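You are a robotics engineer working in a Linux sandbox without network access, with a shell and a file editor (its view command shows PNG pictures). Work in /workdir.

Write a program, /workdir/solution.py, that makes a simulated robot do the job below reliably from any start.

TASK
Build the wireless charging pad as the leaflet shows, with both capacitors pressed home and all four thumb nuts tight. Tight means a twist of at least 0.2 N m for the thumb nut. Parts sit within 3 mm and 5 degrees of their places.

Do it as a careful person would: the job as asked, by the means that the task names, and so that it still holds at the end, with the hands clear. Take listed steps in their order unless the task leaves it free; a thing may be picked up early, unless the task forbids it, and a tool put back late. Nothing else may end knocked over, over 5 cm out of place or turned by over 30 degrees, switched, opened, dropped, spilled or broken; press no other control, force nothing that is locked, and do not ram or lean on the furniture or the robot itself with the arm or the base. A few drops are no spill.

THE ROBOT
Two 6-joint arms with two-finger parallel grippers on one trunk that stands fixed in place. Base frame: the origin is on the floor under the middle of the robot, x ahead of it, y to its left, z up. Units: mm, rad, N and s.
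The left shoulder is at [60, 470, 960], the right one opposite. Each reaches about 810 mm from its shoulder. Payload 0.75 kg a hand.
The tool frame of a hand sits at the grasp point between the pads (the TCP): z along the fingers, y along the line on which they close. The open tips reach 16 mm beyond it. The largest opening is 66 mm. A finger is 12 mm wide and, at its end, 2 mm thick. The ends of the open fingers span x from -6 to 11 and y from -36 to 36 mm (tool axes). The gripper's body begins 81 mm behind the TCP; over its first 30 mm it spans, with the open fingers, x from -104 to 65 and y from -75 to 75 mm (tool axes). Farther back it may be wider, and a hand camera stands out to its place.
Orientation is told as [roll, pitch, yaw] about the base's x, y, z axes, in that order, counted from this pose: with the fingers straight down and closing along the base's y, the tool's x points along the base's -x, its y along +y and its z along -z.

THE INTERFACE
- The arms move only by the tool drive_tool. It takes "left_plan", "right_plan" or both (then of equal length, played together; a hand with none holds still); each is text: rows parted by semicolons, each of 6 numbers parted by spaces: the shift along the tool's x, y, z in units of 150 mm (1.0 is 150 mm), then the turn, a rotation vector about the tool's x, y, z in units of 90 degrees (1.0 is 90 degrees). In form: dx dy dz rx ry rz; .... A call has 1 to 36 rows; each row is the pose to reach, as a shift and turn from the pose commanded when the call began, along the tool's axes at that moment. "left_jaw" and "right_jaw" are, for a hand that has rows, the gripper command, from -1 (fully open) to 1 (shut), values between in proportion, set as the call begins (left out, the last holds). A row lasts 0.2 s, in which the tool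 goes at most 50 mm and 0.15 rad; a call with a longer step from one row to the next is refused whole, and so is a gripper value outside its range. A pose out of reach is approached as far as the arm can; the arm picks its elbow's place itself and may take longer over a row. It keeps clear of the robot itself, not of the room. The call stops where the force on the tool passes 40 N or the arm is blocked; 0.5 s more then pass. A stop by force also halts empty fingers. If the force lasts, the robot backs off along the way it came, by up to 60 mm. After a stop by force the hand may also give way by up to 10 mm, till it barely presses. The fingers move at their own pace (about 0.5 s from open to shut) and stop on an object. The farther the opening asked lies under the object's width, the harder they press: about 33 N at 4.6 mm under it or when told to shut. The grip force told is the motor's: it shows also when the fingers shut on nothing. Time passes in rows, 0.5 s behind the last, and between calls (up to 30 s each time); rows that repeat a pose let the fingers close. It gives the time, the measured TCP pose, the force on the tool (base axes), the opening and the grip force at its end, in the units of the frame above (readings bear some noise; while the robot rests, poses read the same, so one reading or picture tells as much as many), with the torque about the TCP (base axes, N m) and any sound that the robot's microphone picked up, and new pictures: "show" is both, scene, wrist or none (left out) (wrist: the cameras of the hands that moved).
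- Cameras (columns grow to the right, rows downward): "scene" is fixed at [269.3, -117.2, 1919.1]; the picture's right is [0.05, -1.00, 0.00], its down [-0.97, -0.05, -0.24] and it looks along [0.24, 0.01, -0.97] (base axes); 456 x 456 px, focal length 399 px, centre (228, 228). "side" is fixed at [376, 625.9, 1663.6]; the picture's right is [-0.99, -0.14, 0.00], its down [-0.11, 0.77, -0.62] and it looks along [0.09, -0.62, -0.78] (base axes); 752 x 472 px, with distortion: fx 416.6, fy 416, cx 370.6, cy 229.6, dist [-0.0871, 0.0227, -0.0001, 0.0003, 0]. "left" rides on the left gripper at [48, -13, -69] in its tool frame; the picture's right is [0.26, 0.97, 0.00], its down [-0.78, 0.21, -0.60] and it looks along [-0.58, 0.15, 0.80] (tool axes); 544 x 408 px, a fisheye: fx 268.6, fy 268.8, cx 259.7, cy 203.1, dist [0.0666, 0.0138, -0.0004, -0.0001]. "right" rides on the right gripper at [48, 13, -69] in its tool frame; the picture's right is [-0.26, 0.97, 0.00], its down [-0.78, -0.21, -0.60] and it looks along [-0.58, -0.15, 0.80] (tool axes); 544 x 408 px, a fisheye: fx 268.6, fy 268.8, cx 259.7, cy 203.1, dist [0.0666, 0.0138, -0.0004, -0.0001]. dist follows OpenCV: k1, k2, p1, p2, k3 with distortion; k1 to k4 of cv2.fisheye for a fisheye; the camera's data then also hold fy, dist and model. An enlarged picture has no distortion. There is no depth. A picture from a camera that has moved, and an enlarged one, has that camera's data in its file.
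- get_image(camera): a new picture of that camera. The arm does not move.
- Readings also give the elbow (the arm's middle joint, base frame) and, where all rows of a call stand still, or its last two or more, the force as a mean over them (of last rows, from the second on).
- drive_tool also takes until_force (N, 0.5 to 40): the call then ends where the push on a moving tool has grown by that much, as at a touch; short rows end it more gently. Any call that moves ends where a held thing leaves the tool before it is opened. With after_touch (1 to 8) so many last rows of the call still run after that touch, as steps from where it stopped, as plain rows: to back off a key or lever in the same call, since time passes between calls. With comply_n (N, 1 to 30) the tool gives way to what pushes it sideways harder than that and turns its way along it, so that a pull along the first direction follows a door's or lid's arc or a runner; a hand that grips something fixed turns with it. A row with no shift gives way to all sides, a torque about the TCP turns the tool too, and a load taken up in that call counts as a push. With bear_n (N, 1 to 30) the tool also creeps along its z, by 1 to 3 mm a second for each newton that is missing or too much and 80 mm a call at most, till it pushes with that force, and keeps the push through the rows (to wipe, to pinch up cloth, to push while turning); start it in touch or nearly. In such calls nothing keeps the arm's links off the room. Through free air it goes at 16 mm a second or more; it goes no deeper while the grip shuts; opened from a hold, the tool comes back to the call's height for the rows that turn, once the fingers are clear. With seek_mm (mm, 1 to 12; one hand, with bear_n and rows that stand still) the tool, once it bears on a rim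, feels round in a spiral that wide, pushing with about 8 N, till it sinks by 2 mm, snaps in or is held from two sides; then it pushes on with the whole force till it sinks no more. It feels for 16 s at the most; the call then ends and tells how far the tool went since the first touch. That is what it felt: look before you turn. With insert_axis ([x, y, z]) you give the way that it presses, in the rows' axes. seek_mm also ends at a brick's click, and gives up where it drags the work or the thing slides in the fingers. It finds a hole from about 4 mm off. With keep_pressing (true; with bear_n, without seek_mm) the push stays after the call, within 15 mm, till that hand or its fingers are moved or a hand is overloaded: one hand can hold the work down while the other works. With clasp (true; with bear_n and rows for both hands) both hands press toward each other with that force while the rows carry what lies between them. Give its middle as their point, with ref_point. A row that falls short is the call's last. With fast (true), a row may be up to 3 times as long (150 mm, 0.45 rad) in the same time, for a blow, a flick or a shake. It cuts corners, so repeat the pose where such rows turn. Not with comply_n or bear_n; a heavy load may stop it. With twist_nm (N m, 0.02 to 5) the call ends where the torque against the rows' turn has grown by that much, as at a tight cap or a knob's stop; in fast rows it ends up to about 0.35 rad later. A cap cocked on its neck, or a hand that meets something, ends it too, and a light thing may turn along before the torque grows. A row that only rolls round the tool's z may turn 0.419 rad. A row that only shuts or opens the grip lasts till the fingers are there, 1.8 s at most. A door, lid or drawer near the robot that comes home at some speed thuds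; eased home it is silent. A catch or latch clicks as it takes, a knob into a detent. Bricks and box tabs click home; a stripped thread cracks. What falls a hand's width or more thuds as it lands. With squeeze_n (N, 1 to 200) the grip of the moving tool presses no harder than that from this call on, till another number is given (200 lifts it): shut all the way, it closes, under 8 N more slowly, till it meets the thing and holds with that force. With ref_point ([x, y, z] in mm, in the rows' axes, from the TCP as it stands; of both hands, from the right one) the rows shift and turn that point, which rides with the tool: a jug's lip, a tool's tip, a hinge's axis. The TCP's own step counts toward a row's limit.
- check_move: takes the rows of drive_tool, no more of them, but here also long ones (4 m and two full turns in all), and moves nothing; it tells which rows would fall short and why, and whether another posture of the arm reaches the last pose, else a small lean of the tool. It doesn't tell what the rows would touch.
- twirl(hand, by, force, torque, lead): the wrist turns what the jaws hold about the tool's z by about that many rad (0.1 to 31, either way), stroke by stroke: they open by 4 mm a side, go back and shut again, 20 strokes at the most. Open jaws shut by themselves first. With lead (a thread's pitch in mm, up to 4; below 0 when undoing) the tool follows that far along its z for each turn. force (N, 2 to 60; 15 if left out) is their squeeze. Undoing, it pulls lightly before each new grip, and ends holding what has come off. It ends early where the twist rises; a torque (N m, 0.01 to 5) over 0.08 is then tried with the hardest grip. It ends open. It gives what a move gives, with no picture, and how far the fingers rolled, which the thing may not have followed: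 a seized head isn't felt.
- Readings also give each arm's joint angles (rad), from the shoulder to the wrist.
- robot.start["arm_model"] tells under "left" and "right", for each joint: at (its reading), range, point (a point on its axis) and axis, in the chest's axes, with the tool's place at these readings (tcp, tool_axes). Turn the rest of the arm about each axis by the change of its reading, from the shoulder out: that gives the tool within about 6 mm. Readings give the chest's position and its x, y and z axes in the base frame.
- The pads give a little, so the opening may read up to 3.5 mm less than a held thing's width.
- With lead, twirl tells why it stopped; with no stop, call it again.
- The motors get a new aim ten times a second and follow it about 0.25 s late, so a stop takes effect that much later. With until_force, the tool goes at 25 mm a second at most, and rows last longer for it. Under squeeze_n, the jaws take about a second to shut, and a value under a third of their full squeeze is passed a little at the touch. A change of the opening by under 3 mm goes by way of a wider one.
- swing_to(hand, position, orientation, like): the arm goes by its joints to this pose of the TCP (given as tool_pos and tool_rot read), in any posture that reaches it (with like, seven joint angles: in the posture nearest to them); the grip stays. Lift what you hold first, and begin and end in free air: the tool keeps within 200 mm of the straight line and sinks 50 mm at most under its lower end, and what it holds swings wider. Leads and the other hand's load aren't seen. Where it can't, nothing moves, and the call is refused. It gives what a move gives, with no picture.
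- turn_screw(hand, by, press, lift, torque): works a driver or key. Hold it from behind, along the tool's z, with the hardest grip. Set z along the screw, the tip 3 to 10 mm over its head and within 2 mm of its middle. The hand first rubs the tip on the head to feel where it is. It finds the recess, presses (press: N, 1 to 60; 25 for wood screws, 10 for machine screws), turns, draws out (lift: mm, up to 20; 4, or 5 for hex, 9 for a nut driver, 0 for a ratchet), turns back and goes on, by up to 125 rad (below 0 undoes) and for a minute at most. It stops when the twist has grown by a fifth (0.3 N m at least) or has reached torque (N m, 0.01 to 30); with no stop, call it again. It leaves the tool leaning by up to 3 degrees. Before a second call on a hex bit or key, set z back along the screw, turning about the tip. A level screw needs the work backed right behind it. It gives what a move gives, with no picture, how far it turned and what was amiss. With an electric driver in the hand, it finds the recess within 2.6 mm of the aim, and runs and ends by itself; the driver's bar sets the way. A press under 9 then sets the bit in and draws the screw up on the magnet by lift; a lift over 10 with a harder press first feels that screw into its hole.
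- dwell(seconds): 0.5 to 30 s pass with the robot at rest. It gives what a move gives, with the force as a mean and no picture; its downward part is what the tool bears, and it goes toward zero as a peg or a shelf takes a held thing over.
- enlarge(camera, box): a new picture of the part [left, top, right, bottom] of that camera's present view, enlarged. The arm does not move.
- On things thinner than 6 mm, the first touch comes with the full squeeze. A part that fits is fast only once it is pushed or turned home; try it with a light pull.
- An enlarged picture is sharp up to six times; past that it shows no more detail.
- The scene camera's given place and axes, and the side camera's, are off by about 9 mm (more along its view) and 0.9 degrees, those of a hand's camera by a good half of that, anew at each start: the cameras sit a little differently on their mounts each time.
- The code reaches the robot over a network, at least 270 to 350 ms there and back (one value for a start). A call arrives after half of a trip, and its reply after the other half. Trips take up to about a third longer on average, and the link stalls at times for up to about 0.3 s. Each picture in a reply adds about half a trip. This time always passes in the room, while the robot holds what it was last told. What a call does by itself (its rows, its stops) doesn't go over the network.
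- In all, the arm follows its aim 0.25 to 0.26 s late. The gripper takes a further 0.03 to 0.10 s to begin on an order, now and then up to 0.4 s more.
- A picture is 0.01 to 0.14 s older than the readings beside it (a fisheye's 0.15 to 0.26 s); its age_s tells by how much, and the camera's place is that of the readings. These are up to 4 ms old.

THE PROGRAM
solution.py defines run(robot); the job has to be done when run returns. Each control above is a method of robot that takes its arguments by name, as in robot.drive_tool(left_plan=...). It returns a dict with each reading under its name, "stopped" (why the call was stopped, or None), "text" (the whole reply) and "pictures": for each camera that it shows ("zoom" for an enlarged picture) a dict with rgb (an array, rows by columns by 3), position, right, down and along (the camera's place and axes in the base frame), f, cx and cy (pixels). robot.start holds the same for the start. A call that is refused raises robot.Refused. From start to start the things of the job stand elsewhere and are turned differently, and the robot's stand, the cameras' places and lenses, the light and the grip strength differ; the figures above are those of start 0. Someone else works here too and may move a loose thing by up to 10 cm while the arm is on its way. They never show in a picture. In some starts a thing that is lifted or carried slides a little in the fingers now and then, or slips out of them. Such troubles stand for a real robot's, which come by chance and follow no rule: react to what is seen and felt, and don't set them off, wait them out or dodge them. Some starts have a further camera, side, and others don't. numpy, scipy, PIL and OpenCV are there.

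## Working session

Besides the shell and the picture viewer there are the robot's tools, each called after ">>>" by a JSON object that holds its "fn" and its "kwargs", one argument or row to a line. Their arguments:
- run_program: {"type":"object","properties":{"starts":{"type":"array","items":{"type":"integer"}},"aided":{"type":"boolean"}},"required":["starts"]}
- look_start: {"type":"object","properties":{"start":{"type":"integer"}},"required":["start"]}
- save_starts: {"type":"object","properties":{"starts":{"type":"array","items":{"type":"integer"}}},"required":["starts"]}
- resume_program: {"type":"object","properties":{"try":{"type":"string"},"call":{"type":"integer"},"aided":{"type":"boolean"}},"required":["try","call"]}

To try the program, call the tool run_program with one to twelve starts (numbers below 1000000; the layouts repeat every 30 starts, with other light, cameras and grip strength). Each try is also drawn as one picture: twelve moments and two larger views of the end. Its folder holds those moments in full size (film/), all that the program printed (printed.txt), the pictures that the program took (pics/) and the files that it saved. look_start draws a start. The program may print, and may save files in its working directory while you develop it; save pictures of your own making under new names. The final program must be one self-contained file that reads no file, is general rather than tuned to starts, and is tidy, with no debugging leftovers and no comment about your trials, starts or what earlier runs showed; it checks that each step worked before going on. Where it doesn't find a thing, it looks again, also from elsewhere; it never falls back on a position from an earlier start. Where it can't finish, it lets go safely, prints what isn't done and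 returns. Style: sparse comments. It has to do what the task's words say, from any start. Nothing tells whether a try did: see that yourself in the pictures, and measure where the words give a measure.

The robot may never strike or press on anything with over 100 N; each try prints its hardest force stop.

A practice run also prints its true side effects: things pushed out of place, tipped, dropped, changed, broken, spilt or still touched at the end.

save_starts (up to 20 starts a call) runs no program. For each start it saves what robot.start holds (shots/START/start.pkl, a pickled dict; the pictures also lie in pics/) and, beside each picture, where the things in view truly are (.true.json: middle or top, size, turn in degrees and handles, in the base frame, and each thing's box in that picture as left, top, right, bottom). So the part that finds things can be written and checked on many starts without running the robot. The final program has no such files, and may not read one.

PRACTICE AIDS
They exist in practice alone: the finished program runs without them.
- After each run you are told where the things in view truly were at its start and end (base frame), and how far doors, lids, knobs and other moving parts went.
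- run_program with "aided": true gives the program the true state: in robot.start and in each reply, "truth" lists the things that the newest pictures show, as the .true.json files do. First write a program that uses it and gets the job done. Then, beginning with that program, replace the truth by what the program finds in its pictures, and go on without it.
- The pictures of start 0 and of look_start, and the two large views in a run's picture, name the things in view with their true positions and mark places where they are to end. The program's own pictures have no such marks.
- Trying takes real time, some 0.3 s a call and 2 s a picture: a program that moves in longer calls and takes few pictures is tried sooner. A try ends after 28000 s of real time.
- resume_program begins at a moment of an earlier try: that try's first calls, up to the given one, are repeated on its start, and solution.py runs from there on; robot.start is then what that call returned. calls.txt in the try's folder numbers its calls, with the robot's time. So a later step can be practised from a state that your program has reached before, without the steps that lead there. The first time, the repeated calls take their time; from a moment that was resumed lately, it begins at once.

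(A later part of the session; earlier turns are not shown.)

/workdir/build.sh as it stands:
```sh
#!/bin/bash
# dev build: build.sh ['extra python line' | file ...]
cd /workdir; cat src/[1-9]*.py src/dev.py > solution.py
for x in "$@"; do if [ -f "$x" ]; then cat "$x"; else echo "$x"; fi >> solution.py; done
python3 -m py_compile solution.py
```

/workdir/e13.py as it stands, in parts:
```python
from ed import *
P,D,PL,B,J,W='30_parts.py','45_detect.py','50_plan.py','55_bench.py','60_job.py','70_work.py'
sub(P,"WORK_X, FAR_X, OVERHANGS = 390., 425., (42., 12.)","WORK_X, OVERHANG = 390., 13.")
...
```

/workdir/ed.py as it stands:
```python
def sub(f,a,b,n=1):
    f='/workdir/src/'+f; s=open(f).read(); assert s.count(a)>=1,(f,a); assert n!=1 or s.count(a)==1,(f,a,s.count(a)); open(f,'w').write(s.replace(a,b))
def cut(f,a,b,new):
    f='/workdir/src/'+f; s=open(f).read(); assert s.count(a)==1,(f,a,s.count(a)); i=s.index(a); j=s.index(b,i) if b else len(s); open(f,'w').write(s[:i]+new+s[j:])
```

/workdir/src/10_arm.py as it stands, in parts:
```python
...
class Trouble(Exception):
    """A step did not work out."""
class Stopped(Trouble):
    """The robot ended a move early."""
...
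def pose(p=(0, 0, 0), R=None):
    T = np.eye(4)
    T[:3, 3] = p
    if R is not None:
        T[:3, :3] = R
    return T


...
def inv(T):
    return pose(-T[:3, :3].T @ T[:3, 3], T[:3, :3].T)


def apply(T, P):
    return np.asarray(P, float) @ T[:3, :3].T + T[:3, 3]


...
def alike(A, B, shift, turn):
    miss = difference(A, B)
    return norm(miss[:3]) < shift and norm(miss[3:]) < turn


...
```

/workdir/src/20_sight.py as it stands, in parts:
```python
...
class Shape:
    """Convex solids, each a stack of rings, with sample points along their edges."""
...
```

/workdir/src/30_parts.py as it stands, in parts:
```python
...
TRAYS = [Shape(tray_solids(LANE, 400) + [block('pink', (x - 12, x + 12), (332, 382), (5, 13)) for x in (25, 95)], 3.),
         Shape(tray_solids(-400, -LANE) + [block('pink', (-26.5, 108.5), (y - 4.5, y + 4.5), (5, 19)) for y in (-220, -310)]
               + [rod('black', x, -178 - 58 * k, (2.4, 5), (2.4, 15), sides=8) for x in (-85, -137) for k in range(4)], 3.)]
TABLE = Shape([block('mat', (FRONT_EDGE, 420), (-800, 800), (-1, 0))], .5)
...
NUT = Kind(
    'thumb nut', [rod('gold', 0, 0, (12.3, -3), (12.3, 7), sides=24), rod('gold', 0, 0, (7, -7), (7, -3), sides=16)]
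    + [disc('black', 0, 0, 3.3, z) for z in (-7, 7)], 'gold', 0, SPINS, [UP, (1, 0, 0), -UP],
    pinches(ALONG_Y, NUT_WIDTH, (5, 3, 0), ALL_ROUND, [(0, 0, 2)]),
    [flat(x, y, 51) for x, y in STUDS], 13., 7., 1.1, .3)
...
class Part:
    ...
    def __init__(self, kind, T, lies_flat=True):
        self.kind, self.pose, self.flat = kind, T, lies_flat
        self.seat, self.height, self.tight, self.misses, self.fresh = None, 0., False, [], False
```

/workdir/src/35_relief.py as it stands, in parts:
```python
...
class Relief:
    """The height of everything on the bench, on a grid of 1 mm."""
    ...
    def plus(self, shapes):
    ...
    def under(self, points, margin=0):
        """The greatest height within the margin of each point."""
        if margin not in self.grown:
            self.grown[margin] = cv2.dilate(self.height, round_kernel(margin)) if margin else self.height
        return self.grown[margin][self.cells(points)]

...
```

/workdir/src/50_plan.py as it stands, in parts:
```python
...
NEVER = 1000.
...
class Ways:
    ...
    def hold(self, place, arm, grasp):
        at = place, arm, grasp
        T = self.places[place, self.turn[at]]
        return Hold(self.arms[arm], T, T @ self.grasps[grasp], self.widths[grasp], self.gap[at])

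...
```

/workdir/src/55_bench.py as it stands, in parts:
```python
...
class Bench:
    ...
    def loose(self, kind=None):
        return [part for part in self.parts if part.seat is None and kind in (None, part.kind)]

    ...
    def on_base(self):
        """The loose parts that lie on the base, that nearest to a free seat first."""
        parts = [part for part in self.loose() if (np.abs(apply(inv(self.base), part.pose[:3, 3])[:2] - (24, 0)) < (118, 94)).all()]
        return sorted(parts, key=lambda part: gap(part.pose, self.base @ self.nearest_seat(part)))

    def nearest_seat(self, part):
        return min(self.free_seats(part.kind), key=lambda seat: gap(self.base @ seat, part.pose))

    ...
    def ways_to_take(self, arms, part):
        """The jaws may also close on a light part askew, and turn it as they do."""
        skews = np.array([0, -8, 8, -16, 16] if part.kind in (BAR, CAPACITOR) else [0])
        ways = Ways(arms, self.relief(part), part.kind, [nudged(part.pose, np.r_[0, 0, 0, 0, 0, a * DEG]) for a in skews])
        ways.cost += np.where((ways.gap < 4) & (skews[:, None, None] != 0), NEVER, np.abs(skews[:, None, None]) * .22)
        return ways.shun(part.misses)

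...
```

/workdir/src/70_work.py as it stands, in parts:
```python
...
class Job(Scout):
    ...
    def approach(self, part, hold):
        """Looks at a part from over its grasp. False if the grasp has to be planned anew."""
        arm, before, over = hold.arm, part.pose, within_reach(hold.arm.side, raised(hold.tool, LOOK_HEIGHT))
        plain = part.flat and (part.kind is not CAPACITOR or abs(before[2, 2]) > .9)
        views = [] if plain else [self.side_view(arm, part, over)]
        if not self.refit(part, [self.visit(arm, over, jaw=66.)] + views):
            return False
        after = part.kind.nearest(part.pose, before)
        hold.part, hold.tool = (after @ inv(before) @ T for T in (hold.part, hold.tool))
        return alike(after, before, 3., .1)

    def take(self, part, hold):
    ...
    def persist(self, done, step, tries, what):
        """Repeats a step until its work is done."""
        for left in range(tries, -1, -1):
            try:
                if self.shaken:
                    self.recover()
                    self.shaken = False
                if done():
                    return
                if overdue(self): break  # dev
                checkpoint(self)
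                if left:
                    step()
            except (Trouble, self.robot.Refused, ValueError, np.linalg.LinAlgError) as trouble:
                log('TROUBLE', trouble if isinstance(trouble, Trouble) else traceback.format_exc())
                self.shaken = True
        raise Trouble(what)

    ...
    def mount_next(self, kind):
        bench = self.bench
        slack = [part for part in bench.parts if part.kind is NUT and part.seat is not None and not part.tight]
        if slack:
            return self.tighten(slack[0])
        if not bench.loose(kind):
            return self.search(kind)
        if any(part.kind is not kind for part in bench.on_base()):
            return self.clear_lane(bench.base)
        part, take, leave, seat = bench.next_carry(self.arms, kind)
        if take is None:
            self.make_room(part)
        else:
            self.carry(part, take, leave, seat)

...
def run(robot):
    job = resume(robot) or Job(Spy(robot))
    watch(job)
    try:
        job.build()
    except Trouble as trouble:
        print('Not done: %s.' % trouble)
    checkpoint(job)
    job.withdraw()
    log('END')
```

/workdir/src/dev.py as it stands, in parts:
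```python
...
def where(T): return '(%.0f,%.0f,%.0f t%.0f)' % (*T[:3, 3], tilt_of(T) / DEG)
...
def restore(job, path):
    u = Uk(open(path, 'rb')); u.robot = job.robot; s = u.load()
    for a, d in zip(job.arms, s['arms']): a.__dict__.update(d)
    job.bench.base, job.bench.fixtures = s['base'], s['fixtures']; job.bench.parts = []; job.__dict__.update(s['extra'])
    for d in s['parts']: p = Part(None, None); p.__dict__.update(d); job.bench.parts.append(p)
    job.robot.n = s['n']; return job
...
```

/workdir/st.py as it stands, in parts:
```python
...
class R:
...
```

```bash
cd /workdir && cat src/10_arm.py
```

```text
"""Builds the wireless charging pad. Units: mm, rad, N."""
import copy
import itertools

import cv2
import numpy as np
from scipy import ndimage
from scipy.optimize import least_squares, linear_sum_assignment
from scipy.spatial.transform import Rotation

PI = np.pi
DEG = PI / 180
UP = np.array([0., 0., 1.])
BENCH = 740.


class Trouble(Exception):
    """A step did not work out."""


class Stopped(Trouble):
    """The robot ended a move early."""


# ---------------------------------------------------------------- rigid motions

def rot_x(a):
    c, s = np.cos(a), np.sin(a)
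    return np.array([[1, 0, 0], [0, c, -s], [0, s, c]])


def rot_y(a):
    c, s = np.cos(a), np.sin(a)
    return np.array([[c, 0, s], [0, 1, 0], [-s, 0, c]])


def rot_z(a):
    c, s = np.cos(a), np.sin(a)
    return np.array([[c, -s, 0], [s, c, 0], [0, 0, 1]])


def rot_exp(v):
    return cv2.Rodrigues(np.array(v, float))[0]


def rot_log(R):
    v = np.array([R[2, 1] - R[1, 2], R[0, 2] - R[2, 0], R[1, 0] - R[0, 1]]) / 2
    sine, cosine = norm(v), (R[0, 0] + R[1, 1] + R[2, 2] - 1) / 2
    if cosine < -.9:
        return Rotation.from_matrix(R[:3, :3]).as_rotvec()
    return v * (np.arctan2(sine, cosine) / sine if sine > 1e-9 else 1)


def pose(p=(0, 0, 0), R=None):
    T = np.eye(4)
    T[:3, 3] = p
    if R is not None:
        T[:3, :3] = R
    return T


def flat(x, y, z, yaw=0.):
    return pose((x, y, z), rot_z(yaw))


def inv(T):
    return pose(-T[:3, :3].T @ T[:3, 3], T[:3, :3].T)


def apply(T, P):
    return np.asarray(P, float) @ T[:3, :3].T + T[:3, 3]


def shifted(T, d):
    return pose(T[:3, 3] + d, T[:3, :3])


def raised(T, dz):
    return shifted(T, UP * dz)


def nudged(T, step):
    return pose(T[:3, 3] + step[:3], rot_exp(step[3:]) @ T[:3, :3])


def difference(T, start):
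    return np.r_[T[:3, 3] - start[:3, 3], rot_log(T @ inv(start))]


def mean_pose(poses):
    return nudged(poses[0], np.mean([difference(T, poses[0]) for T in poses], 0))


def yaw_of(T):
    return np.arctan2(T[1, 0], T[0, 0])


def tilt_of(T):
    return np.arccos(np.clip(T[2, 2], -1, 1))


def wrap(a, period=2 * PI):
    return (a + period / 2) % period - period / 2


def norm(v):
    return float(np.linalg.norm(v))


def unit(v):
    return v / np.maximum(np.linalg.norm(v, axis=-1, keepdims=True), 1e-9)


def span(low, high, spacing):
    return np.linspace(low, high, int(np.ceil((high - low) / spacing)) + 1)


def gap(A, B):
    return norm(A[:2, 3] - B[:2, 3])


def alike(A, B, shift, turn):
    miss = difference(A, B)
    return norm(miss[:3]) < shift and norm(miss[3:]) < turn


def about(point, R):
    return pose(point - R @ point, R)


# ---------------------------------------------------------------- arm kinematics

SHOULDER = {'left': np.array([60., 470., 960.]), 'right': np.array([60., -470., 960.])}
UPPER, FORE, HAND = 305.85, 300., 199.7
DOWN = np.diag([-1., 1., -1.])
FLANGE = np.array([[0., 0., 1.], [0., 1., 0.], [-1., 0., 0.]])
STIFFNESS = np.array([65., 200., 120., 30., 32., 7.]) * 1000


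def chain(side, q):
    """The tool's pose, and a point on each joint's axis with that axis."""
    A0 = rot_z(q[0])
    A1 = A0 @ rot_y(q[1])
    A2 = A1 @ rot_y(q[2])
    A3 = A2 @ rot_x(q[3])
    A4 = A3 @ rot_y(q[4])
    s = SHOULDER[side]
    e = s + UPPER * A1[:, 0]
    w = e + FORE * A2[:, 0]
    T = pose(w + HAND * A4[:, 0], A4 @ rot_x(q[5]) @ FLANGE)
    return T, np.array([s, s, e, w, w, w]), np.array([UP, A0[:, 1], A0[:, 1], A2[:, 0], A3[:, 1], A4[:, 0]])


def fk(side, q):
    return chain(side, q)[0]


def jacobian(side, q):
    T, points, axes = chain(side, q)
    return np.vstack([np.cross(axes, T[:3, 3] - points).T, axes.T])


def ik(side, T):
    """The joint angles for a pose of the tool, or for an array of poses."""
    x, y, z = np.moveaxis(T[..., :3, 3] - HAND * T[..., :3, 2] - SHOULDER[side], -1, 0)
    bend = np.arccos(np.clip((x * x + y * y + z * z - UPPER ** 2 - FORE ** 2) / (2 * UPPER * FORE), -1, 1))
    waist = np.arctan2(y, x)
    lift = -np.arctan2(z, np.hypot(x, y)) - np.arctan2(FORE * np.sin(bend), UPPER + FORE * np.cos(bend))
    cw, sw, cp, sp = np.cos(waist), np.sin(waist), np.cos(lift + bend), np.sin(lift + bend)
    forearm = np.stack([cw * cp, sw * cp, -sp, -sw, cw, 0 * cw, cw * sp, sw * sp, cp], -1).reshape(np.shape(x) + (3, 3))
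    M = forearm @ T[..., :3, :3] @ FLANGE.T
    return np.stack([waist, lift, bend, np.arctan2(M[..., 1, 0], -M[..., 2, 0]),
                     np.arccos(np.clip(M[..., 0, 0], -1, 1)), np.arctan2(M[..., 0, 1], M[..., 0, 2])], -1)


def tool_at(p, yaw=0., lean=0., cant=0.):
    """Fingers down, turned by yaw; lean swings the tips away from the camera's side, cant along the jaws."""
    return pose(p, rot_z(yaw) @ rot_y(-lean) @ rot_x(cant) @ DOWN)


def weight_on(side, q):
    """The arm's own weight as each joint bears it, in rough proportion."""
    T, _, axes = chain(side, q)
    hand = axes @ np.cross(T[:3, 2], -UP)
    a, b = np.cos(q[1]), np.cos(q[1] + q[2])
    return np.array([0, .65 * a + .34 * b + .12 * hand[1], b, hand[3], hand[4], 0])


def between(side, A, B):
    """A straight way from A to B on which the wrist rolls within its range."""
    def split(T):
        q = ik(side, T)
        M = rot_z(-q[0]) @ T[:3, :3] @ DOWN
        axis = np.cross(UP, M[:, 2])
        swing = unit(axis) * tilt_of(M)
        roll = yaw_of(rot_exp(-swing) @ M)
        roll += 2 * PI * np.round((-q[5] - roll) / (2 * PI))
        return np.r_[T[:3, 3], swing, q[0], roll]

    a, b = split(A), split(B)

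    def at(t):
        v = a + (b - a) * t
        return pose(v[:3], rot_z(v[6]) @ rot_exp(v[3:6]) @ rot_z(v[7]) @ DOWN)

    turn = np.hypot(abs(b[6] + b[7] - a[6] - a[7]), norm(b[3:6] - a[3:6]) + abs(b[6] - a[6]) * max(norm(a[3:6]), norm(b[3:6])))
    return at, norm(b[:3] - a[:3]), turn


def way(side, A, B, step):
    """The poses of the rows from A to B; the last rows are short."""
    at, length, turn = between(side, A, B)
    steps, last = [], 2.5
    while sum(steps) < max(length, turn * step / .125, 1e-6):
        steps.append(min(last, step))
        last *= 2.2
    if len(steps) > 4:
        steps.append(steps[-1] / 3)
    return [at(t) for t in np.cumsum(steps[::-1]) / sum(steps)]


def within_reach(side, T):
    wrist = T[:3, 3] - HAND * T[:3, 2] - SHOULDER[side]
    return shifted(T, -unit(wrist) * max(norm(wrist) - 594, 0))


class Arm:
    """One soft arm. Its aims are set off by each joint's sag and friction, so that it stops where it is meant to."""

    SAG = np.array([0, 26., 11.9, 7.3, 7.3, 0]) / 1000
    PLAY = np.array([4.2, 13., 8.5, 2.4, 2., 4.8]) / 1000
    STILL = np.array([.5, .6, .8, 1.2, 1.5, 2.]) / 1000
    RUN_UP = np.array([18, 40, 30]) / 1000

    def __init__(self, robot, side):
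        self.robot, self.side = robot, side
        self.offset, self.root = np.zeros(6), np.eye(4)
        self.bias, self.clicked = {1: np.zeros(6), -1: np.zeros(6)}, False
        self.load, self.gain, self.mounts = 0., np.ones(3), []
        self.note(robot.start)
        self.mount = self.told_mount
        self.aim, self.synced, self.parked = self.read.copy(), False, False

    def note(self, reply):
        side = self.side
        self.reply = reply
        turn = Rotation.from_euler('xyz', reply[side + '_tool_rot']).as_matrix()
        self.read = pose(reply[side + '_tool_pos'], turn @ DOWN)
        self.width = float(reply[side + '_gripper_width'])
        heard = str(reply.get('heard'))
        self.clicked = ('snap' in heard or self.clicked) and 'pop' not in heard.split('snap')[-1]
        self.picture = (reply.get('pictures') or {}).get(side)
        if self.picture is not None:
            if len(self.mounts) < 10:
                self.mounts.append(inv(self.read) @ camera_pose(self.picture))
                self.told_mount = mean_pose(self.mounts)
            self.read = camera_pose(self.picture) @ inv(self.told_mount)
        self.q = ik(side, self.read)

    @property
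    def tool(self):
        return self.root @ fk(self.side, self.q + self.offset)

    def joints_for(self, T):
        return ik(self.side, inv(self.root) @ T) - self.offset

    def give(self, q, force):
        return jacobian(self.side, q)[:3].T @ force / STIFFNESS

    def aim_for(self, q, sense=0., push=0.):
        sag = self.SAG * weight_on(self.side, q) + self.give(q, -UP * self.load - push)
        return fk(self.side, q - sag + sense * self.PLAY)

    def senses(self, joints):
        """The way that each joint last went, row by row."""
        sense, turned = np.zeros(6), self.q
        for q in joints:
            moved = np.abs(q - turned) > self.STILL
            sense, turned = np.where(moved, np.sign(q - turned), sense), np.where(moved, q, turned)
            yield sense

    def aims_along(self, poses, push=0.):
        joints = self.joints_for(np.array(poses))
        return [self.aim_for(q, sense, push) for q, sense in zip(joints, self.senses(joints))]

    def rows_for(self, aims):
        rows = []
        for T in aims:
            D = inv(self.aim) @ T
            rows.append(' '.join('%.6f' % v for v in np.r_[D[:3, 3] / 150, rot_log(D) / (PI / 2)]))
        return '; '.join(rows)

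    def sync(self):
        """Makes the commanded pose a known one. Needs free air."""
        T = self.aim_for(self.q)
        turn = Rotation.from_matrix(T[:3, :3] @ DOWN).as_euler('xyz')
        self.note(self.robot.swing_to(hand=self.side, position=T[:3, 3].tolist(), orientation=turn.tolist()))
        self.aim, self.synced = T, True

    def drive(self, aims, jaw=None, look=False, **options):
        aims = close_steps(self.aim, aims + aims[-1:] * (1 + look), 147. if options.get('fast') else 49.)
        self.parked = False
        for k in range(0, len(aims), 36):
            rows = aims[k:k + 36]
            call = {self.side + '_plan': self.rows_for(rows), **options}
            if jaw is not None:
                call[self.side + '_jaw'] = float(np.clip(1 - jaw / 33, -1, 1))
            if look and k + 36 >= len(aims):
                call['show'] = 'wrist'
            self.note(self.robot.drive_tool(**call))
            self.aim = rows[-1]
            if self.reply['stopped']:
                self.aim, self.synced = self.read.copy(), False
                raise Stopped(self.reply['stopped'])
            if 'out of reach' in self.reply['text']:
                self.aim, self.synced = self.aim_for(self.q), False
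                raise Trouble('the %s arm fell short' % self.side)

    def follow(self, poses, push=0., **options):
        self.drive(self.aims_along(poses, push), **options)

    def move(self, goal, step=30., **options):
        self.follow(way(self.side, self.tool, goal, step), **options)

    def rise(self, height, **options):
        self.move(within_reach(self.side, raised(self.tool, height)), 15., **options)

    def home_in(self, goal, onward, **options):
        """Comes down on the goal by a run-up that leaves the joints set to sink so far onward,
        and learns by how much that misses."""
        low, q, high = (self.joints_for(raised(goal, z)) for z in (-onward, 0, 12))
        elbow, (_, points, axes) = 1 if low[2] > high[2] else -1, chain(self.side, high)
        slant = np.cross(points[3] - points[:3], axes[:3]).T @ (self.RUN_UP * (1, 1, elbow))
        run_up = [12 * UP + t * slant for t in (1, 1, 1, .75, .5, .25, 0)] + [8 * UP, 4 * UP, 0 * UP]
        *_, sense = self.senses(self.joints_for(np.array([shifted(goal, d) for d in run_up])))
        end = self.aim_for(q + self.bias[elbow], np.r_[1, 1, elbow, sense[3:]])
        clear = [raised(self.tool, z) for z in span(0, max(goal[2, 3] + 16 - self.tool[2, 3], 0), 8)[1:]]
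        aims = self.aims_along(clear) if clear else []
        self.drive(aims + close_steps((aims or [self.aim])[-1], [shifted(end, d) for d in run_up], 16.), **options)
        self.bias[elbow] = np.clip(self.bias[elbow] + .35 * np.clip(q - self.q, -.006, .006), -.01, .01)
        log('home', self.side[0], elbow, difference(self.tool, goal) * K, 'bias', self.bias[elbow] * 1000, 'q2 %.2f' % self.q[2])

    def sink(self, depth, **options):
        self.drive([raised(self.aim, -z) for z in span(0, depth, 4.5)[1:]], **options)

    def push_harder(self, force):
        self.drive([fk(self.side, ik(self.side, self.aim) + self.give(self.q, force))] * 2)

    def relax(self):
        self.drive([self.aim_for(self.q)])

    def set_jaws(self, opening, **options):
        self.drive([self.aim] * 3, jaw=opening, **options)


def close_steps(start, aims, longest=49.):
    """Splits rows that are longer than a row may be."""
    out = []
    for T in aims:
        d, w = T[:3, 3] - start[:3, 3], rot_log(T @ inv(start))
        n = int(max(norm(d), norm(w) * 333) / longest) + 1
        out += [pose(start[:3, 3] + d * k / n, rot_exp(w * k / n) @ start[:3, :3]) for k in range(1, n)] + [T]
        start = T
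    return out


def camera_pose(picture):
    axes = np.array([picture['right'], picture['down'], picture['along']], float).T
    return pose(picture['position'], Rotation.from_matrix(axes).as_matrix())
```

```bash
cd /workdir && cat st.py cx.py && cat d5.py | head -40 && ls runs | tr '\n' ' ' && df -h . | tail -1
```

```text
exec(open('cx.py').read())
class R:
    Refused=KeyError
    def __init__(s,run): s.start=load_log(f'runs/{run}/log.pkl')[0]['r']; s.n=0
def state(run,n=None):
    fs=sorted(glob.glob(f'runs/{run}/snaps/state*.pkl')); f=fs[-1] if n is None else [f for f in fs if int(f[-8:-4])<=n][-1]
    return restore(Job(R(run)),f)
import glob,sys
exec(''.join(open(f).read() for f in sorted(glob.glob('/workdir/src/[1-9]*.py'))+['/workdir/src/dev.py']))
from mont import mont
KINDS={k.name:k for k in LEAFLET_ORDER}
def unpack(d):
    v=View.__new__(View); v.veiled=False; v.__dict__.update(d); v.rgb=cv2.imdecode(d['rgb'],1); N=NAMED()
    v.others=[(fingers(s[1]) if isinstance(s,tuple) else getattr(N[s],'shape',N[s]),T) for s,T in d['others']]; return v
def contexts(run,*names):
    C=pickle.load(open(f'runs/{run}/ctx.pkl','rb')) if os.path.exists(f'runs/{run}/ctx.pkl') else load_log(f'runs/{run}/snaps/ctx.pkl')
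    C=[c for c in C if not names or c['name'] in names]
    for c in C: c['run']=run; c['views']=[unpack(d) for d in c['views']]; c['kind']=KINDS.get(c['kind'])
    return C
def tile(fit,text,size=300,k=0):
    if len(fit.outlines)<=k: return np.zeros((size,size,3),np.uint8)
    o=fit.outlines[k]; v=o.view; px=v.project(apply(fit.pose,o.points)); e,_=o.errors(fit.pose); c=(px.min(0)+px.max(0))/2; h=max((px.max(0)-px.min(0)).max()/2+12,30); s=size/2/h
    M=np.float32([[s,0,s*(h-c[0]+.5)-.5],[0,s,s*(h-c[1]+.5)-.5]])
    im=cv2.warpAffine(np.uint8(255*(np.clip(v.rgb*v.gain,0,255)/255.)**.7),M,(size,size),flags=cv2.INTER_CUBIC)[:,:,::-1].copy()
    for p,m,x in zip(px,o.merit,e): cv2.circle(im,tuple(np.round((M@np.r_[p,1])*8).astype(int)),6,(0,255,0) if m>0 and abs(x)<.8 else (0,200,255) if m>0 else (255,0,255),-1,cv2.LINE_AA,3)
    cv2.putText(im,text,(2,12),0,.42,(0,255,255),1); return im
exec(open('st.py').read())
for run in sys.argv[1:]:
    job=state(run,34); b=job.bench; print('==',run)
    for p in b.parts: p.__dict__.setdefault('fresh',False); p.__dict__.setdefault('misses',[])
    b.fixtures.setdefault(STAND,np.eye(4))
    for kind in LEAFLET_ORDER:
        if kind in (BAR,SPACER):
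            g=b.work_place()
            if not b.stands_at(g,15):
                lane=b.lane_to(g); w=b.in_the_way(lane,6); print(' base to',where(g),'in way',[p.kind.name for p in w])
                for p in w:
                    take,leave=b.carry_aside(job.arms,p,lane)
                    if take: p.pose=leave.part
                    else: print('  no way',p.kind.name)
                b.move_base(g)
        out=[]
        for _ in range(14):
            if not b.loose(kind) or not b.free_seats(kind): break
            part,take,leave,seat=b.next_carry(job.arms,kind)
            if take is None: out.append('NONE'); b.parts.remove(part); continue
            if seat is None: part.pose=tidy(kind,leave.part); out.append('.')
            else:
                part.seat=seat; part.pose=b.base@seat; s=show(leave); out.append(s[0]+s.split(') ')[1].replace(' ','').split('g')[0])
                if kind is NUT:
                    try: arm,st=b.best_stroke(job.arms,part); out.append('[%s%d l%.0f q%.2f]'%(arm.side[0],len(st),np.arccos(min(1,-st[0][2,2]))/DEG,arm.joints_for(b.base@st)[:,2].min()))
                    except Trouble: out.append('[--]')
        print('  ',kind.name,*out)
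001_start0 004_start1 005_start1 005_start2 005_start3 006_start0 006_start26 006_start4 007_start19 007_start5 008_start19 008_start5 009_start17 009_start2 009_start3 009_start8 010_start0 010_start11 010_start13 010_start15 010_start16 010_start22 010_start24 010_start25 010_start26 010_start28 010_start6 010_start9 011_start14 011_start19 011_start2 011_start20 011_start23 011_start3 012_start14 012_start2 012_start3 013_start14 014_start0 014_start3 015_start0 015_start3 016_start0 016_start3 016_start7 017_start0 017_start3 018_start3 019_start0 019_start3 019_start7 020_start0 020_start19 020_start2 020_start3 020_start4 020_start7 021_start0 021_start10 021_start15 021_start16 021_start19 021_start2 021_start3 021_start4 021_start6 021_start7 021_start8 021_start9 022_start16 023_start0 023_start13 023_start15 023_start16 023_start19 023_start2 023_start22 023_start26 023_start5 023_start6 023_start7 023_start9 024_start31 024_start41 024_start42 024_start43 024_start44 024_start47 024_start48 024_start50 024_start54 024_start55 024_start56 024_start58 025_start13 025_start36 025_start43 025_start6 025_start66 025_start73 026_start0 026_start10 026_start13 026_start15 026_start2 026_start36 026_start4 026_start43 026_start6 /dev/vda        252G  8.9G   73G  11% /
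```

```bash
cd /workdir && cat src/45_detect.py
```

```text
# ---------------------------------------------------------------- finding the trays and the parts

HUES = {'mat': (-.165, -.085), 'tray': (-.105, .075), 'grey': (0, -.02), 'red': (.9, -.06), 'gold': (.25, -.92),
        'copper': (.45, -.32), 'pink': (.22, .03), 'beige': (.07, -.28)}


def share_of(hue, tones):
    """How surely each tone is of that hue and of no other."""
    odds = {}
    for name, (a, b) in HUES.items():
        spread = .045 + .18 * np.hypot(a, b)
        odds[name] = (1 + ((tones[..., 1] - a) ** 2 + (tones[..., 2] - b) ** 2) / (8 * spread ** 2)) ** -6
    return odds[hue] / sum(odds.values())


def worth(view, points):
    """A view counts for more the nearer it is and the steeper it looks down."""
    sight = view.eye - points
    return np.maximum(sight[..., 2], 0) ** 3 / (sight ** 2).sum(-1) ** 2.5 * 1e5


def evidence(views, points, hue, shade=0):
    """How far the views agree on the hue at a grid of points; with a shade, also on its being lighter or darker than round about."""
    total, weights = np.zeros(points.shape[:2]), np.zeros(points.shape[:2])
    for view in views:
        rows, columns = np.nonzero(view.inside(view.project(points[::6, ::6])) & (worth(view, points[::6, ::6]) > .04))
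        if len(rows):
            window = np.s_[max(6 * rows.min() - 6, 0):6 * rows.max() + 7, max(6 * columns.min() - 6, 0):6 * columns.max() + 7]
            colours, seen = view.colours(points[window])
            tones = tone(colours)
            share, weight = share_of(hue, tones), seen * worth(view, points[window])
            if shade:
                about = cv2.medianBlur(np.uint8(tones[..., 0] * 40), 31) / 40
                share *= np.clip(.5 + shade * (tones[..., 0] - about) / .3, 0, 1)
            total[window] += share * weight
            weights[window] += weight
    return np.float32(total / (weights + .02))


def match(image, outlines, step, ring=6.):
    """For each place of some outlines: the mean of the image inside them, less most of that just outside."""
    half = int((np.abs(np.vstack(outlines)).max() + ring) / step) + 2
    inside = np.zeros((2 * half + 1,) * 2, np.uint8)
    for outline in outlines:
        cv2.fillConvexPoly(inside, cv2.convexHull(np.int32(np.round((outline / step + half) * 8))), 1, cv2.LINE_8, 3)
    outside = cv2.dilate(inside, round_kernel(int(ring / step))) - inside
    return cv2.filter2D(image, -1, np.float32(inside / inside.sum() - .7 * outside / outside.sum()), borderType=cv2.BORDER_CONSTANT)


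def find_fixtures(views, near):
    """The places of the two trays and of the bench."""
    points = level_grid(near, (330, 600), BENCH + 6, 4.)
    blue, found = evidence(views, points, 'tray'), []
    outlines = [tray.solids[0][1][0, :, :2] for tray in TRAYS]
    for yaw in steps_to(15, 1) * DEG:
        _, score, _, (i, j) = cv2.minMaxLoc(match(blue, [outline @ rot_z(yaw)[:2, :2].T for outline in outlines], 4., 16.))
        found.append((score, flat(*points[j, i, :2], BENCH, yaw)))
    middle, places = max(found, key=lambda v: v[0])[1], {}
    bare, views = views, [view.among([(TABLE, middle)]) for view in views]
    for tray, outline in zip(TRAYS, outlines):
        centre, found = outline.mean(0), []
        for yaw in yaw_of(middle) + steps_to(12, 1.5) * DEG:
            scores = match(blue, [(outline - centre) @ rot_z(yaw)[:2, :2].T], 4., 16.)
            scores[np.linalg.norm(points - apply(middle, np.r_[centre, 0]), axis=2) > 110] = 0
            _, score, _, (i, j) = cv2.minMaxLoc(scores)
            found.append((score, flat(*points[j, i, :2], BENCH, yaw) @ flat(*-centre, 0)))
        guess = max(found, key=lambda v: v[0])[1]
        fits = [Fit(views, tray, guess, belief(30, 30, .3, .001, .001, .08), reach) for reach in (7., 14.)]
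        fit = max(fits, key=lambda fit: fit.support)
        if fit.support < .3:
            raise Trouble('a tray was not found')
        places[tray] = fit.pose
    middle = mean_pose(list(places.values()))
    views = [view.among(list(places.items()) + [(FLOOR, middle), (BACKDROP, middle)]) for view in bare]
    edge = Fit(views, TABLE, middle, belief(15, .1, .1, .0001, .0001, .02), 10.)
    return {TABLE: edge.pose if edge.support > .15 else middle, FLOOR: middle, **places}


def best_views(views, point, count=3):
    seeing = [view for view in views if view.inside(view.project(point), 15)]
    return sorted(seeing, key=lambda view: -worth(view, point))[:count]


def tidy(kind, T):
    """A round part's turn about its own axis can't be seen: it is taken as the one that has its y level."""
    if not kind.round:
        return T
    if abs(T[2, 2]) > .99:
        return T @ flat(0, 0, 0, -yaw_of(T) * np.sign(T[2, 2]))
    y = unit(np.cross(T[:3, 2], UP))
    return pose(T[:3, 3], np.c_[np.cross(y, T[:3, 2]), y, T[:3, 2]])


def levelled(kind, T, relief):
    """The pose in which the part lies flat on what is under it, if there is such a one close by."""
    ups = np.vstack([kind.rests @ turn[:3, :3] for turn in kind.turns])
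    up = ups[(ups @ T[2, :3]).argmax()]
    axis = T[:3, :3] @ up
    if axis[2] < np.cos(12 * DEG):
        return None
    T = pose(T[:3, 3], rot_exp(unit(np.cross(axis, UP)) * np.arccos(min(axis[2], 1))) @ T[:3, :3])
    corners = apply(T, kind.shape.corners)
    feet = corners[corners[:, 2] < corners[:, 2].min() + .5]
    ground = relief.under(feet.mean(0) + np.linspace(0, .9, 12)[:, None, None] * (feet - feet.mean(0)))
    drops = np.array([np.median(ground), ground.max()]) - feet[:, 2].min()
    drop = drops[np.abs(drops).argmin()]
    return raised(T, drop) if abs(drop) < 4.5 else None


def print_and_legs(views, T):
    """Above 0 where the capacitor's print and legs are seen where T has them, below 0 where at the other end."""
    total = 0.
    for view, (side, turn) in itertools.product(views, ((1, np.eye(4)), (-1, HALF_TURNS[2]))):
        P = T @ turn
        sight = view.eye - apply(P, 14.8 * UP)
        facing, weight = P[:3, 2] @ unit(sight), side * min(250 / norm(sight), 1.5)
        if facing > .2:
            face = apply(P, level_grid((0, 0), (11, 6), 14.8, .75))
            colours, seen = view.among([(ROUND_THE_LEGS, P @ HALF_TURNS[2])]).colours(face, .5)
            red, green = np.log(colours[..., 0] + 12.), np.log(colours[..., 1] + 12.)
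            redness = np.clip((red - green)[[0, -1]].mean(0), .3, 1)
            pale = np.clip((green[6:11].mean(0) - green[[0, -1]].mean(0)) / redness, -.3, 1.5)[seen.all(0)]
            total += weight * facing * np.clip((pale / facing - .25).sum() / seen.shape[1], -.25, .25)
        for x in (-15, 15) if abs(facing) < .6 else ():
            points = apply(P, grid(x + np.array([-4., 0, 4]), [0], (-17.5, -18.5, -19.5)).reshape(3, 3, 3))
            colours, seen = view.among([(CAPACITOR_BODY, P)]).colours(points, 3.)
            left, middle, right = tone(colours).mean(1) * (1, 2, 2)
            contrast = min(norm(middle - left), norm(middle - right), norm(middle - (left + right) / 2), .4)
            total += weight * seen.all() * .2 * (contrast - .07)
    return total


def right_way_round(kind, views, T):
    """Above 0 where the part's two ends are seen as T has them. A nut has more edges to find with its collar on top,
    but only from close by."""
    if kind is NUT:
        own, other = (Fit(views, kind.shape, P, belief(1.5, 1.5, 1.5, .03, .03, .03), 3., doubtful=True) for P in (T, T @ END_FOR_END[NUT]))
        close = sum(len(outline) for outline in own.outlines if outline.shaded) / max(own.count, 1)
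        return own.support - other.support - .15 * close * T[2, 2]
    return print_and_legs(views, T) if kind is CAPACITOR else 0.


def credible(kind, fit, views, least):
    return fit.support > least and right_way_round(kind, views, fit.pose) > -.03


def sits(kind, T, place, within=2.):
    """Whether a part in that pose is in its place, as far as it slides freely."""
    miss = difference(T, kind.nearest(place, T))
    within, askew = (3.5, .12) if kind is CAPACITOR else (within, .1 if kind.round else .055)
    return norm(miss[:2]) < within and miss[2] < kind.stop + 1.8 and norm(miss[3:]) < askew


def sunk(kind, T, relief):
    """How deep the part would lie in what is under it."""
    points = apply(T, kind.shape.points[::3])
    return np.max(np.min([relief.under(points + d) for d in grid((-2, 2), (-2, 2), [0])], 0) - points[:, 2])


def fit_loose(views, kind, guesses, relief, reach=6.):
    """The best of the fits from some guesses, laid flat where that suits the views as well."""
    fits = sorted((Fit(views, kind.shape, T, belief(6, 6, 4, .25, .25, .3), reach, doubtful=True) for T in guesses),
                  key=lambda fit: -fit.support)
    best = None
    for fit in [fit for fit in fits[:3] if fit.support >= fits[0].support - .2]:
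        fit.flat, level = False, levelled(kind, tidy(kind, fit.pose), relief)
        if level is not None:
            other = Fit(views, kind.shape, level, belief(5, 5, .3, .004, .004, .3), 3., doubtful=True)
            other.flat, other.support = True, other.support + .1
            fit = other if other.support > fit.support else fit
        if fit.count < 30 or sunk(kind, fit.pose, relief) > 4:
            fit.support = 0.
        fit.merit = fit.support + .1 * (abs(fit.pose[2, 2]) > .95)
        best = fit if best is None or fit.merit > best.merit else best
    best.pose = tidy(kind, best.pose)
    return best


def fit_part(views, kind, guesses, relief, reach=6.):
    """As fit_loose, and with the part the right way round."""
    fit = fit_loose(views, kind, guesses, relief, reach)
    if kind in END_FOR_END and fit.merit > .3:
        both = [fit, fit_loose(views, kind, [fit.pose @ END_FOR_END[kind]], relief, 3.)]
        fit = max(both, key=lambda fit: fit.support + 2 * right_way_round(kind, views, fit.pose))
    return fit


def tumbled(views, centre):
    """Poses, at any slant, in which a capacitor's body touches the planes that graze its red patch in each view."""
    normals, offsets = [], []
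    for view in views:
        count, patches = cv2.connectedComponents(np.uint8(share_of('red', tone(view.rgb * view.gain)) > .6))
        hits = cv2.remap(np.float32(patches), np.float32(view.project(level_grid(centre, 10, centre[2], 2))), None, cv2.INTER_NEAREST)
        if hits.any():
            pixels = np.argwhere(patches == np.bincount(np.int32(hits[hits > 0])).argmax())[:, ::-1]
            rays, sight = view.rays(pixels), unit(centre - view.eye)
            for angle in np.arange(16) * PI / 8:
                out = rot_exp(sight * angle) @ unit(np.cross(sight, view.camera[:3, 0]))
                slopes = (rays @ out) / (rays @ sight)
                if view.inside(pixels[slopes.argmax()]):
                    normals.append(unit(out - slopes.max() * sight))
                    offsets.append(normals[-1] @ view.eye)
    if len(normals) < 12:
        return []
    normals, turns = np.array(normals), Rotation.random(6000, random_state=0).as_matrix()
    gaps = np.array(offsets) - normals @ centre - np.abs(normals @ turns) @ CAPACITOR_BODY.corners.max(0)
    shifts = gaps @ normals @ np.linalg.inv(normals.T @ normals + .01 * np.eye(3))
    misfit, found = np.minimum(np.abs(gaps - shifts @ normals.T), 4).sum(1), []
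    for k in np.argsort(misfit)[:30]:
        if len(found) < 3 and all(np.abs(np.diag(turns[k].T @ T[:3, :3])).min() < .92 for T in found):
            found.append(pose(centre + shifts[k], turns[k]))
    return found


def find_parts(views, kind, count, centre, half, relief, keep_out, known):
    """Up to so many fits of parts of a kind in an area, other than the known ones, the best first."""
    step = 4. if kind is COIL else 2.
    points = level_grid(centre, half, 0., step)
    floor, allowed = relief.floor(points), (relief.under(points, 4) > BENCH - 1) & (keep_out.under(points, 5) < BENCH)
    body, trials, images = kind.shape.solids[0][1].reshape(-1, 3), [], {}
    for up in kind.rests:
        height = 21 if kind is COVER else 39 if kind is SPACER and up[2] else 9
        if height not in images:
            images[height] = evidence(views, points + (floor + height)[..., None] * UP, kind.hue, kind.shade) * allowed
        yaws = [0.] if kind is COIL or (kind.round and up[2]) else np.arange(0, 180, 10) * DEG
        poses = [flat(0, 0, 0, yaw) @ kind.lying(up) for yaw in yaws]
        scores = np.array([match(images[height], [apply(T, body)[:, :2]], step) for T in poses])
        trials.append((poses, scores.max(0), scores.argmax(0)))
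    points[..., 2] = floor
    score, fits = np.max([trial[1] for trial in trials], 0), []
    for _ in range(2 * count + 10):
        peak = np.unravel_index(score.argmax(), score.shape)
        if score[peak] < .2 or sum(fit.merit > .8 + score[peak] for fit in fits) >= count:
            break
        distance = np.linalg.norm(points[..., :2] - points[peak][:2], axis=2)
        near = [view.among((kind.shape, fit.pose) for fit in fits) for view in best_views(views, points[peak] + 15 * UP)]
        guesses = []
        for poses, scores, which in trials:
            at = np.unravel_index(np.where(distance < 12, scores, -1).argmax(), score.shape)
            guesses += alternatives(near, kind, shifted(poses[which[at]], points[at]), relief)
        if kind is CAPACITOR:
            guesses += tumbled(near, points[peak] + 16 * UP)
        fit = fit_part(near, kind, guesses, relief)
        fit.merit += score[peak]
        score[distance < 12] = 0
        if fit.support > .45 and all(norm(fit.pose[:3, 3] - other.pose[:3, 3]) > 11 for other in fits + known):
            fits.append(fit)
            corners = apply(fit.pose, body)[:, :2] - points[0, 0, :2]
            covered = cv2.fillConvexPoly(np.zeros(score.shape, np.uint8), cv2.convexHull(np.int32(corners / step + .5)), 1)
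            score[cv2.dilate(covered, round_kernel(2)) > 0] = 0
    return sorted(fits, key=lambda fit: -fit.merit)[:count]


def alternatives(views, kind, T, relief):
    """Guesses at a part's pose, given where its outline lies."""
    if kind is COIL:
        turned = [T @ flat(0, 0, 0, yaw) for yaw in np.arange(0, 360, 3) * DEG]
        tab = np.array([apply(other, grid((80, 88, 102), (-24, -5, 0, 5, 24), [3])) for other in turned])
        beige = sum(share_of('beige', tone(view.sample(view.project(tab)))).mean(1) for view in views)
        return [turned[ndimage.uniform_filter1d(beige, 3, mode='wrap').argmax()]] if views else [T]
    if kind is COVER:
        return [T, raised(T, relief.under(apply(T, level_grid((0, 0), 80, 0, 4))).max() - T[2, 3])]
    return [T]
```

```bash
cd /workdir && cat > /tmp/p1.py <<'EOF'
from ed import *
sub('55_bench.py', '''    def nearest_seat(self, part):''', '''    def wedged(self, part):
        """Whether a nut sits jammed astride a tray's rim, so that the tray would come with it."""
        foot = apply(part.pose, (0, 0, -5))
        rims = [(Shape([solid for solid in tray.solids if solid[0] == 'tray'], 100.), self.fixtures[tray]) for tray in TRAYS]
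        return part.kind is NUT and part.pose[2, 2] > .9 and Relief(self.fixtures[TABLE][:3, 3]).plus(rims).under(foot, 4) > foot[2] + .5

    def nearest_seat(self, part):''')
sub('55_bench.py', '''        ways.cost += np.where((ways.gap < 4) & (skews[:, None, None] != 0), NEVER, np.abs(skews[:, None, None]) * .22)''',
 '''        ways.cost += np.where((ways.gap < 4) & (skews[:, None, None] != 0) | part.stuck, NEVER, np.abs(skews[:, None, None]) * .22)''')
sub('30_parts.py', '''        self.seat, self.height, self.tight, self.misses, self.fresh = None, 0., False, [], False''',
 '''        self.seat, self.height, self.misses = None, 0., []
        self.tight = self.fresh = self.stuck = False''')
sub('70_work.py', '''        hold.part, hold.tool = (after @ inv(before) @ T for T in (hold.part, hold.tool))
        return alike(after, before, 3., .1)''', '''        hold.part, hold.tool = (after @ inv(before) @ T for T in (hold.part, hold.tool))
        part.stuck = self.bench.wedged(part)
        return alike(after, before, 3., .1) and not part.stuck''')
sub('70_work.py', '''        if any(part.kind is not kind for part in bench.on_base()):''', '''        if all(part.stuck for part in bench.loose(kind)):
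            raise Impasse('a %s is stuck fast on the rim of a tray' % kind.name)
        if any(part.kind is not kind for part in bench.on_base()):''')
sub('70_work.py', "        raise Trouble(what)", "        raise Impasse(what)")
sub('70_work.py', """    except Trouble as trouble:
        print('Not done: %s.' % trouble)""", """    except Impasse as impasse:
        print('Not done: %s.' % impasse)""")
sub('10_arm.py', '''class Stopped(Trouble):
    """The robot ended a move early."""''', '''class Impasse(Exception):
    """The job can't be finished."""''')
sub('10_arm.py', "raise Stopped(", "raise Trouble(")
EOF
PYTHONPATH=. python3 /tmp/p1.py && grep -n "Stopped\|Trouble(" src/*.py | head -40
cat > w1.py <<'EOF'
exec(open('st.py').read())
import re
seen={}
for d in sorted(glob.glob('runs/02[1-6]_start*')):
    run=d[5:]
    for f in sorted(glob.glob(d+'/snaps/state*.pkl'))[:40]:
        try: job=restore(Job(R(run)),f)
        except Exception as e: continue
        b=job.bench
        if not b.fixtures: continue
        for p in b.loose(NUT):
            key=(run,where(p.pose))
            if key in seen: continue
            seen[key]=1
            w=b.wedged(p)
            if w or not p.flat: print(run,f[-8:-4],where(p.pose),'flat' if p.flat else '','WEDGED' if w else '')
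        if f[-8:-4]>'0034': break
EOF
OMP_NUM_THREADS=1 python3 w1.py
```

```text
src/10_arm.py:17:class Trouble(Exception):
src/10_arm.py:314:                raise Trouble(self.reply['stopped'])
src/10_arm.py:317:                raise Trouble('the %s arm fell short' % self.side)
src/45_detect.py:73:            raise Trouble('a tray was not found')
src/55_bench.py:142:            raise Trouble('a thumb nut is out of reach')
src/60_job.py:92:            raise Trouble('the %s arm did not arrive' % arm.side)
src/60_job.py:118:        raise Trouble('the base was not found')
src/60_job.py:136:                raise Trouble('the base did not stay where it was')
src/60_job.py:232:            raise Trouble('the base is not where it was')
src/60_job.py:243:            raise Trouble('the base was not found')
src/70_work.py:68:            raise Trouble('the fingers met something')
src/70_work.py:74:            raise Trouble('the jaws did not close on what was meant')
src/70_work.py:125:            raise Trouble('a %s slipped out of the hand' % grip.part.kind.name)
src/70_work.py:274:            raise Trouble('a %s is out of reach' % part.kind.name)
src/70_work.py:333:            raise Trouble('the base is out of reach')
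023_start13 0032 (431,-274,753 t7)  WEDGED
023_start6 0032 (463,-376,753 t7)  WEDGED
024_start42 0032 (479,-148,752 t5)  
024_start43 0032 (431,-274,755 t7)  WEDGED
025_start13 0032 (431,-274,754 t7)  WEDGED
025_start13 0043 (431,-273,754 t6)  WEDGED
025_start36 0032 (464,-377,753 t8)  WEDGED
025_start36 0039 (464,-377,753 t7)  WEDGED
025_start43 0032 (432,-274,755 t7)  WEDGED
025_start43 0042 (432,-273,753 t7)  WEDGED
025_start6 0032 (463,-376,753 t7)  WEDGED
025_start6 0043 (463,-376,753 t9)  WEDGED
025_start66 0032 (463,-376,753 t4)  WEDGED
025_start66 0047 (463,-375,753 t8)  WEDGED
025_start73 0032 (431,-274,753 t6)  WEDGED
025_start73 0044 (430,-274,754 t6)  WEDGED
026_start13 0032 (431,-274,754 t7)  WEDGED
026_start13 0088 (429,-274,754 t7)  WEDGED
026_start36 0087 (461,-376,754 t10)  WEDGED
026_start43 0032 (432,-274,754 t7)  WEDGED
026_start43 0055 (432,-273,754 t6)  WEDGED
026_start6 0032 (463,-376,753 t7)  WEDGED
026_start6 0090 (458,-375,754 t8)  WEDGED
```

```bash
cd /workdir && ./build.sh 'CAP = 2900' && python3 lint.py | grep -v "unused local"
```

```text
never used: ['LAST', '_', 'load_log', 'persistent_id', 'persistent_load', 'pic_of', 'run', 't0', 'tag']
unknown attrs: ['__dict__']
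```

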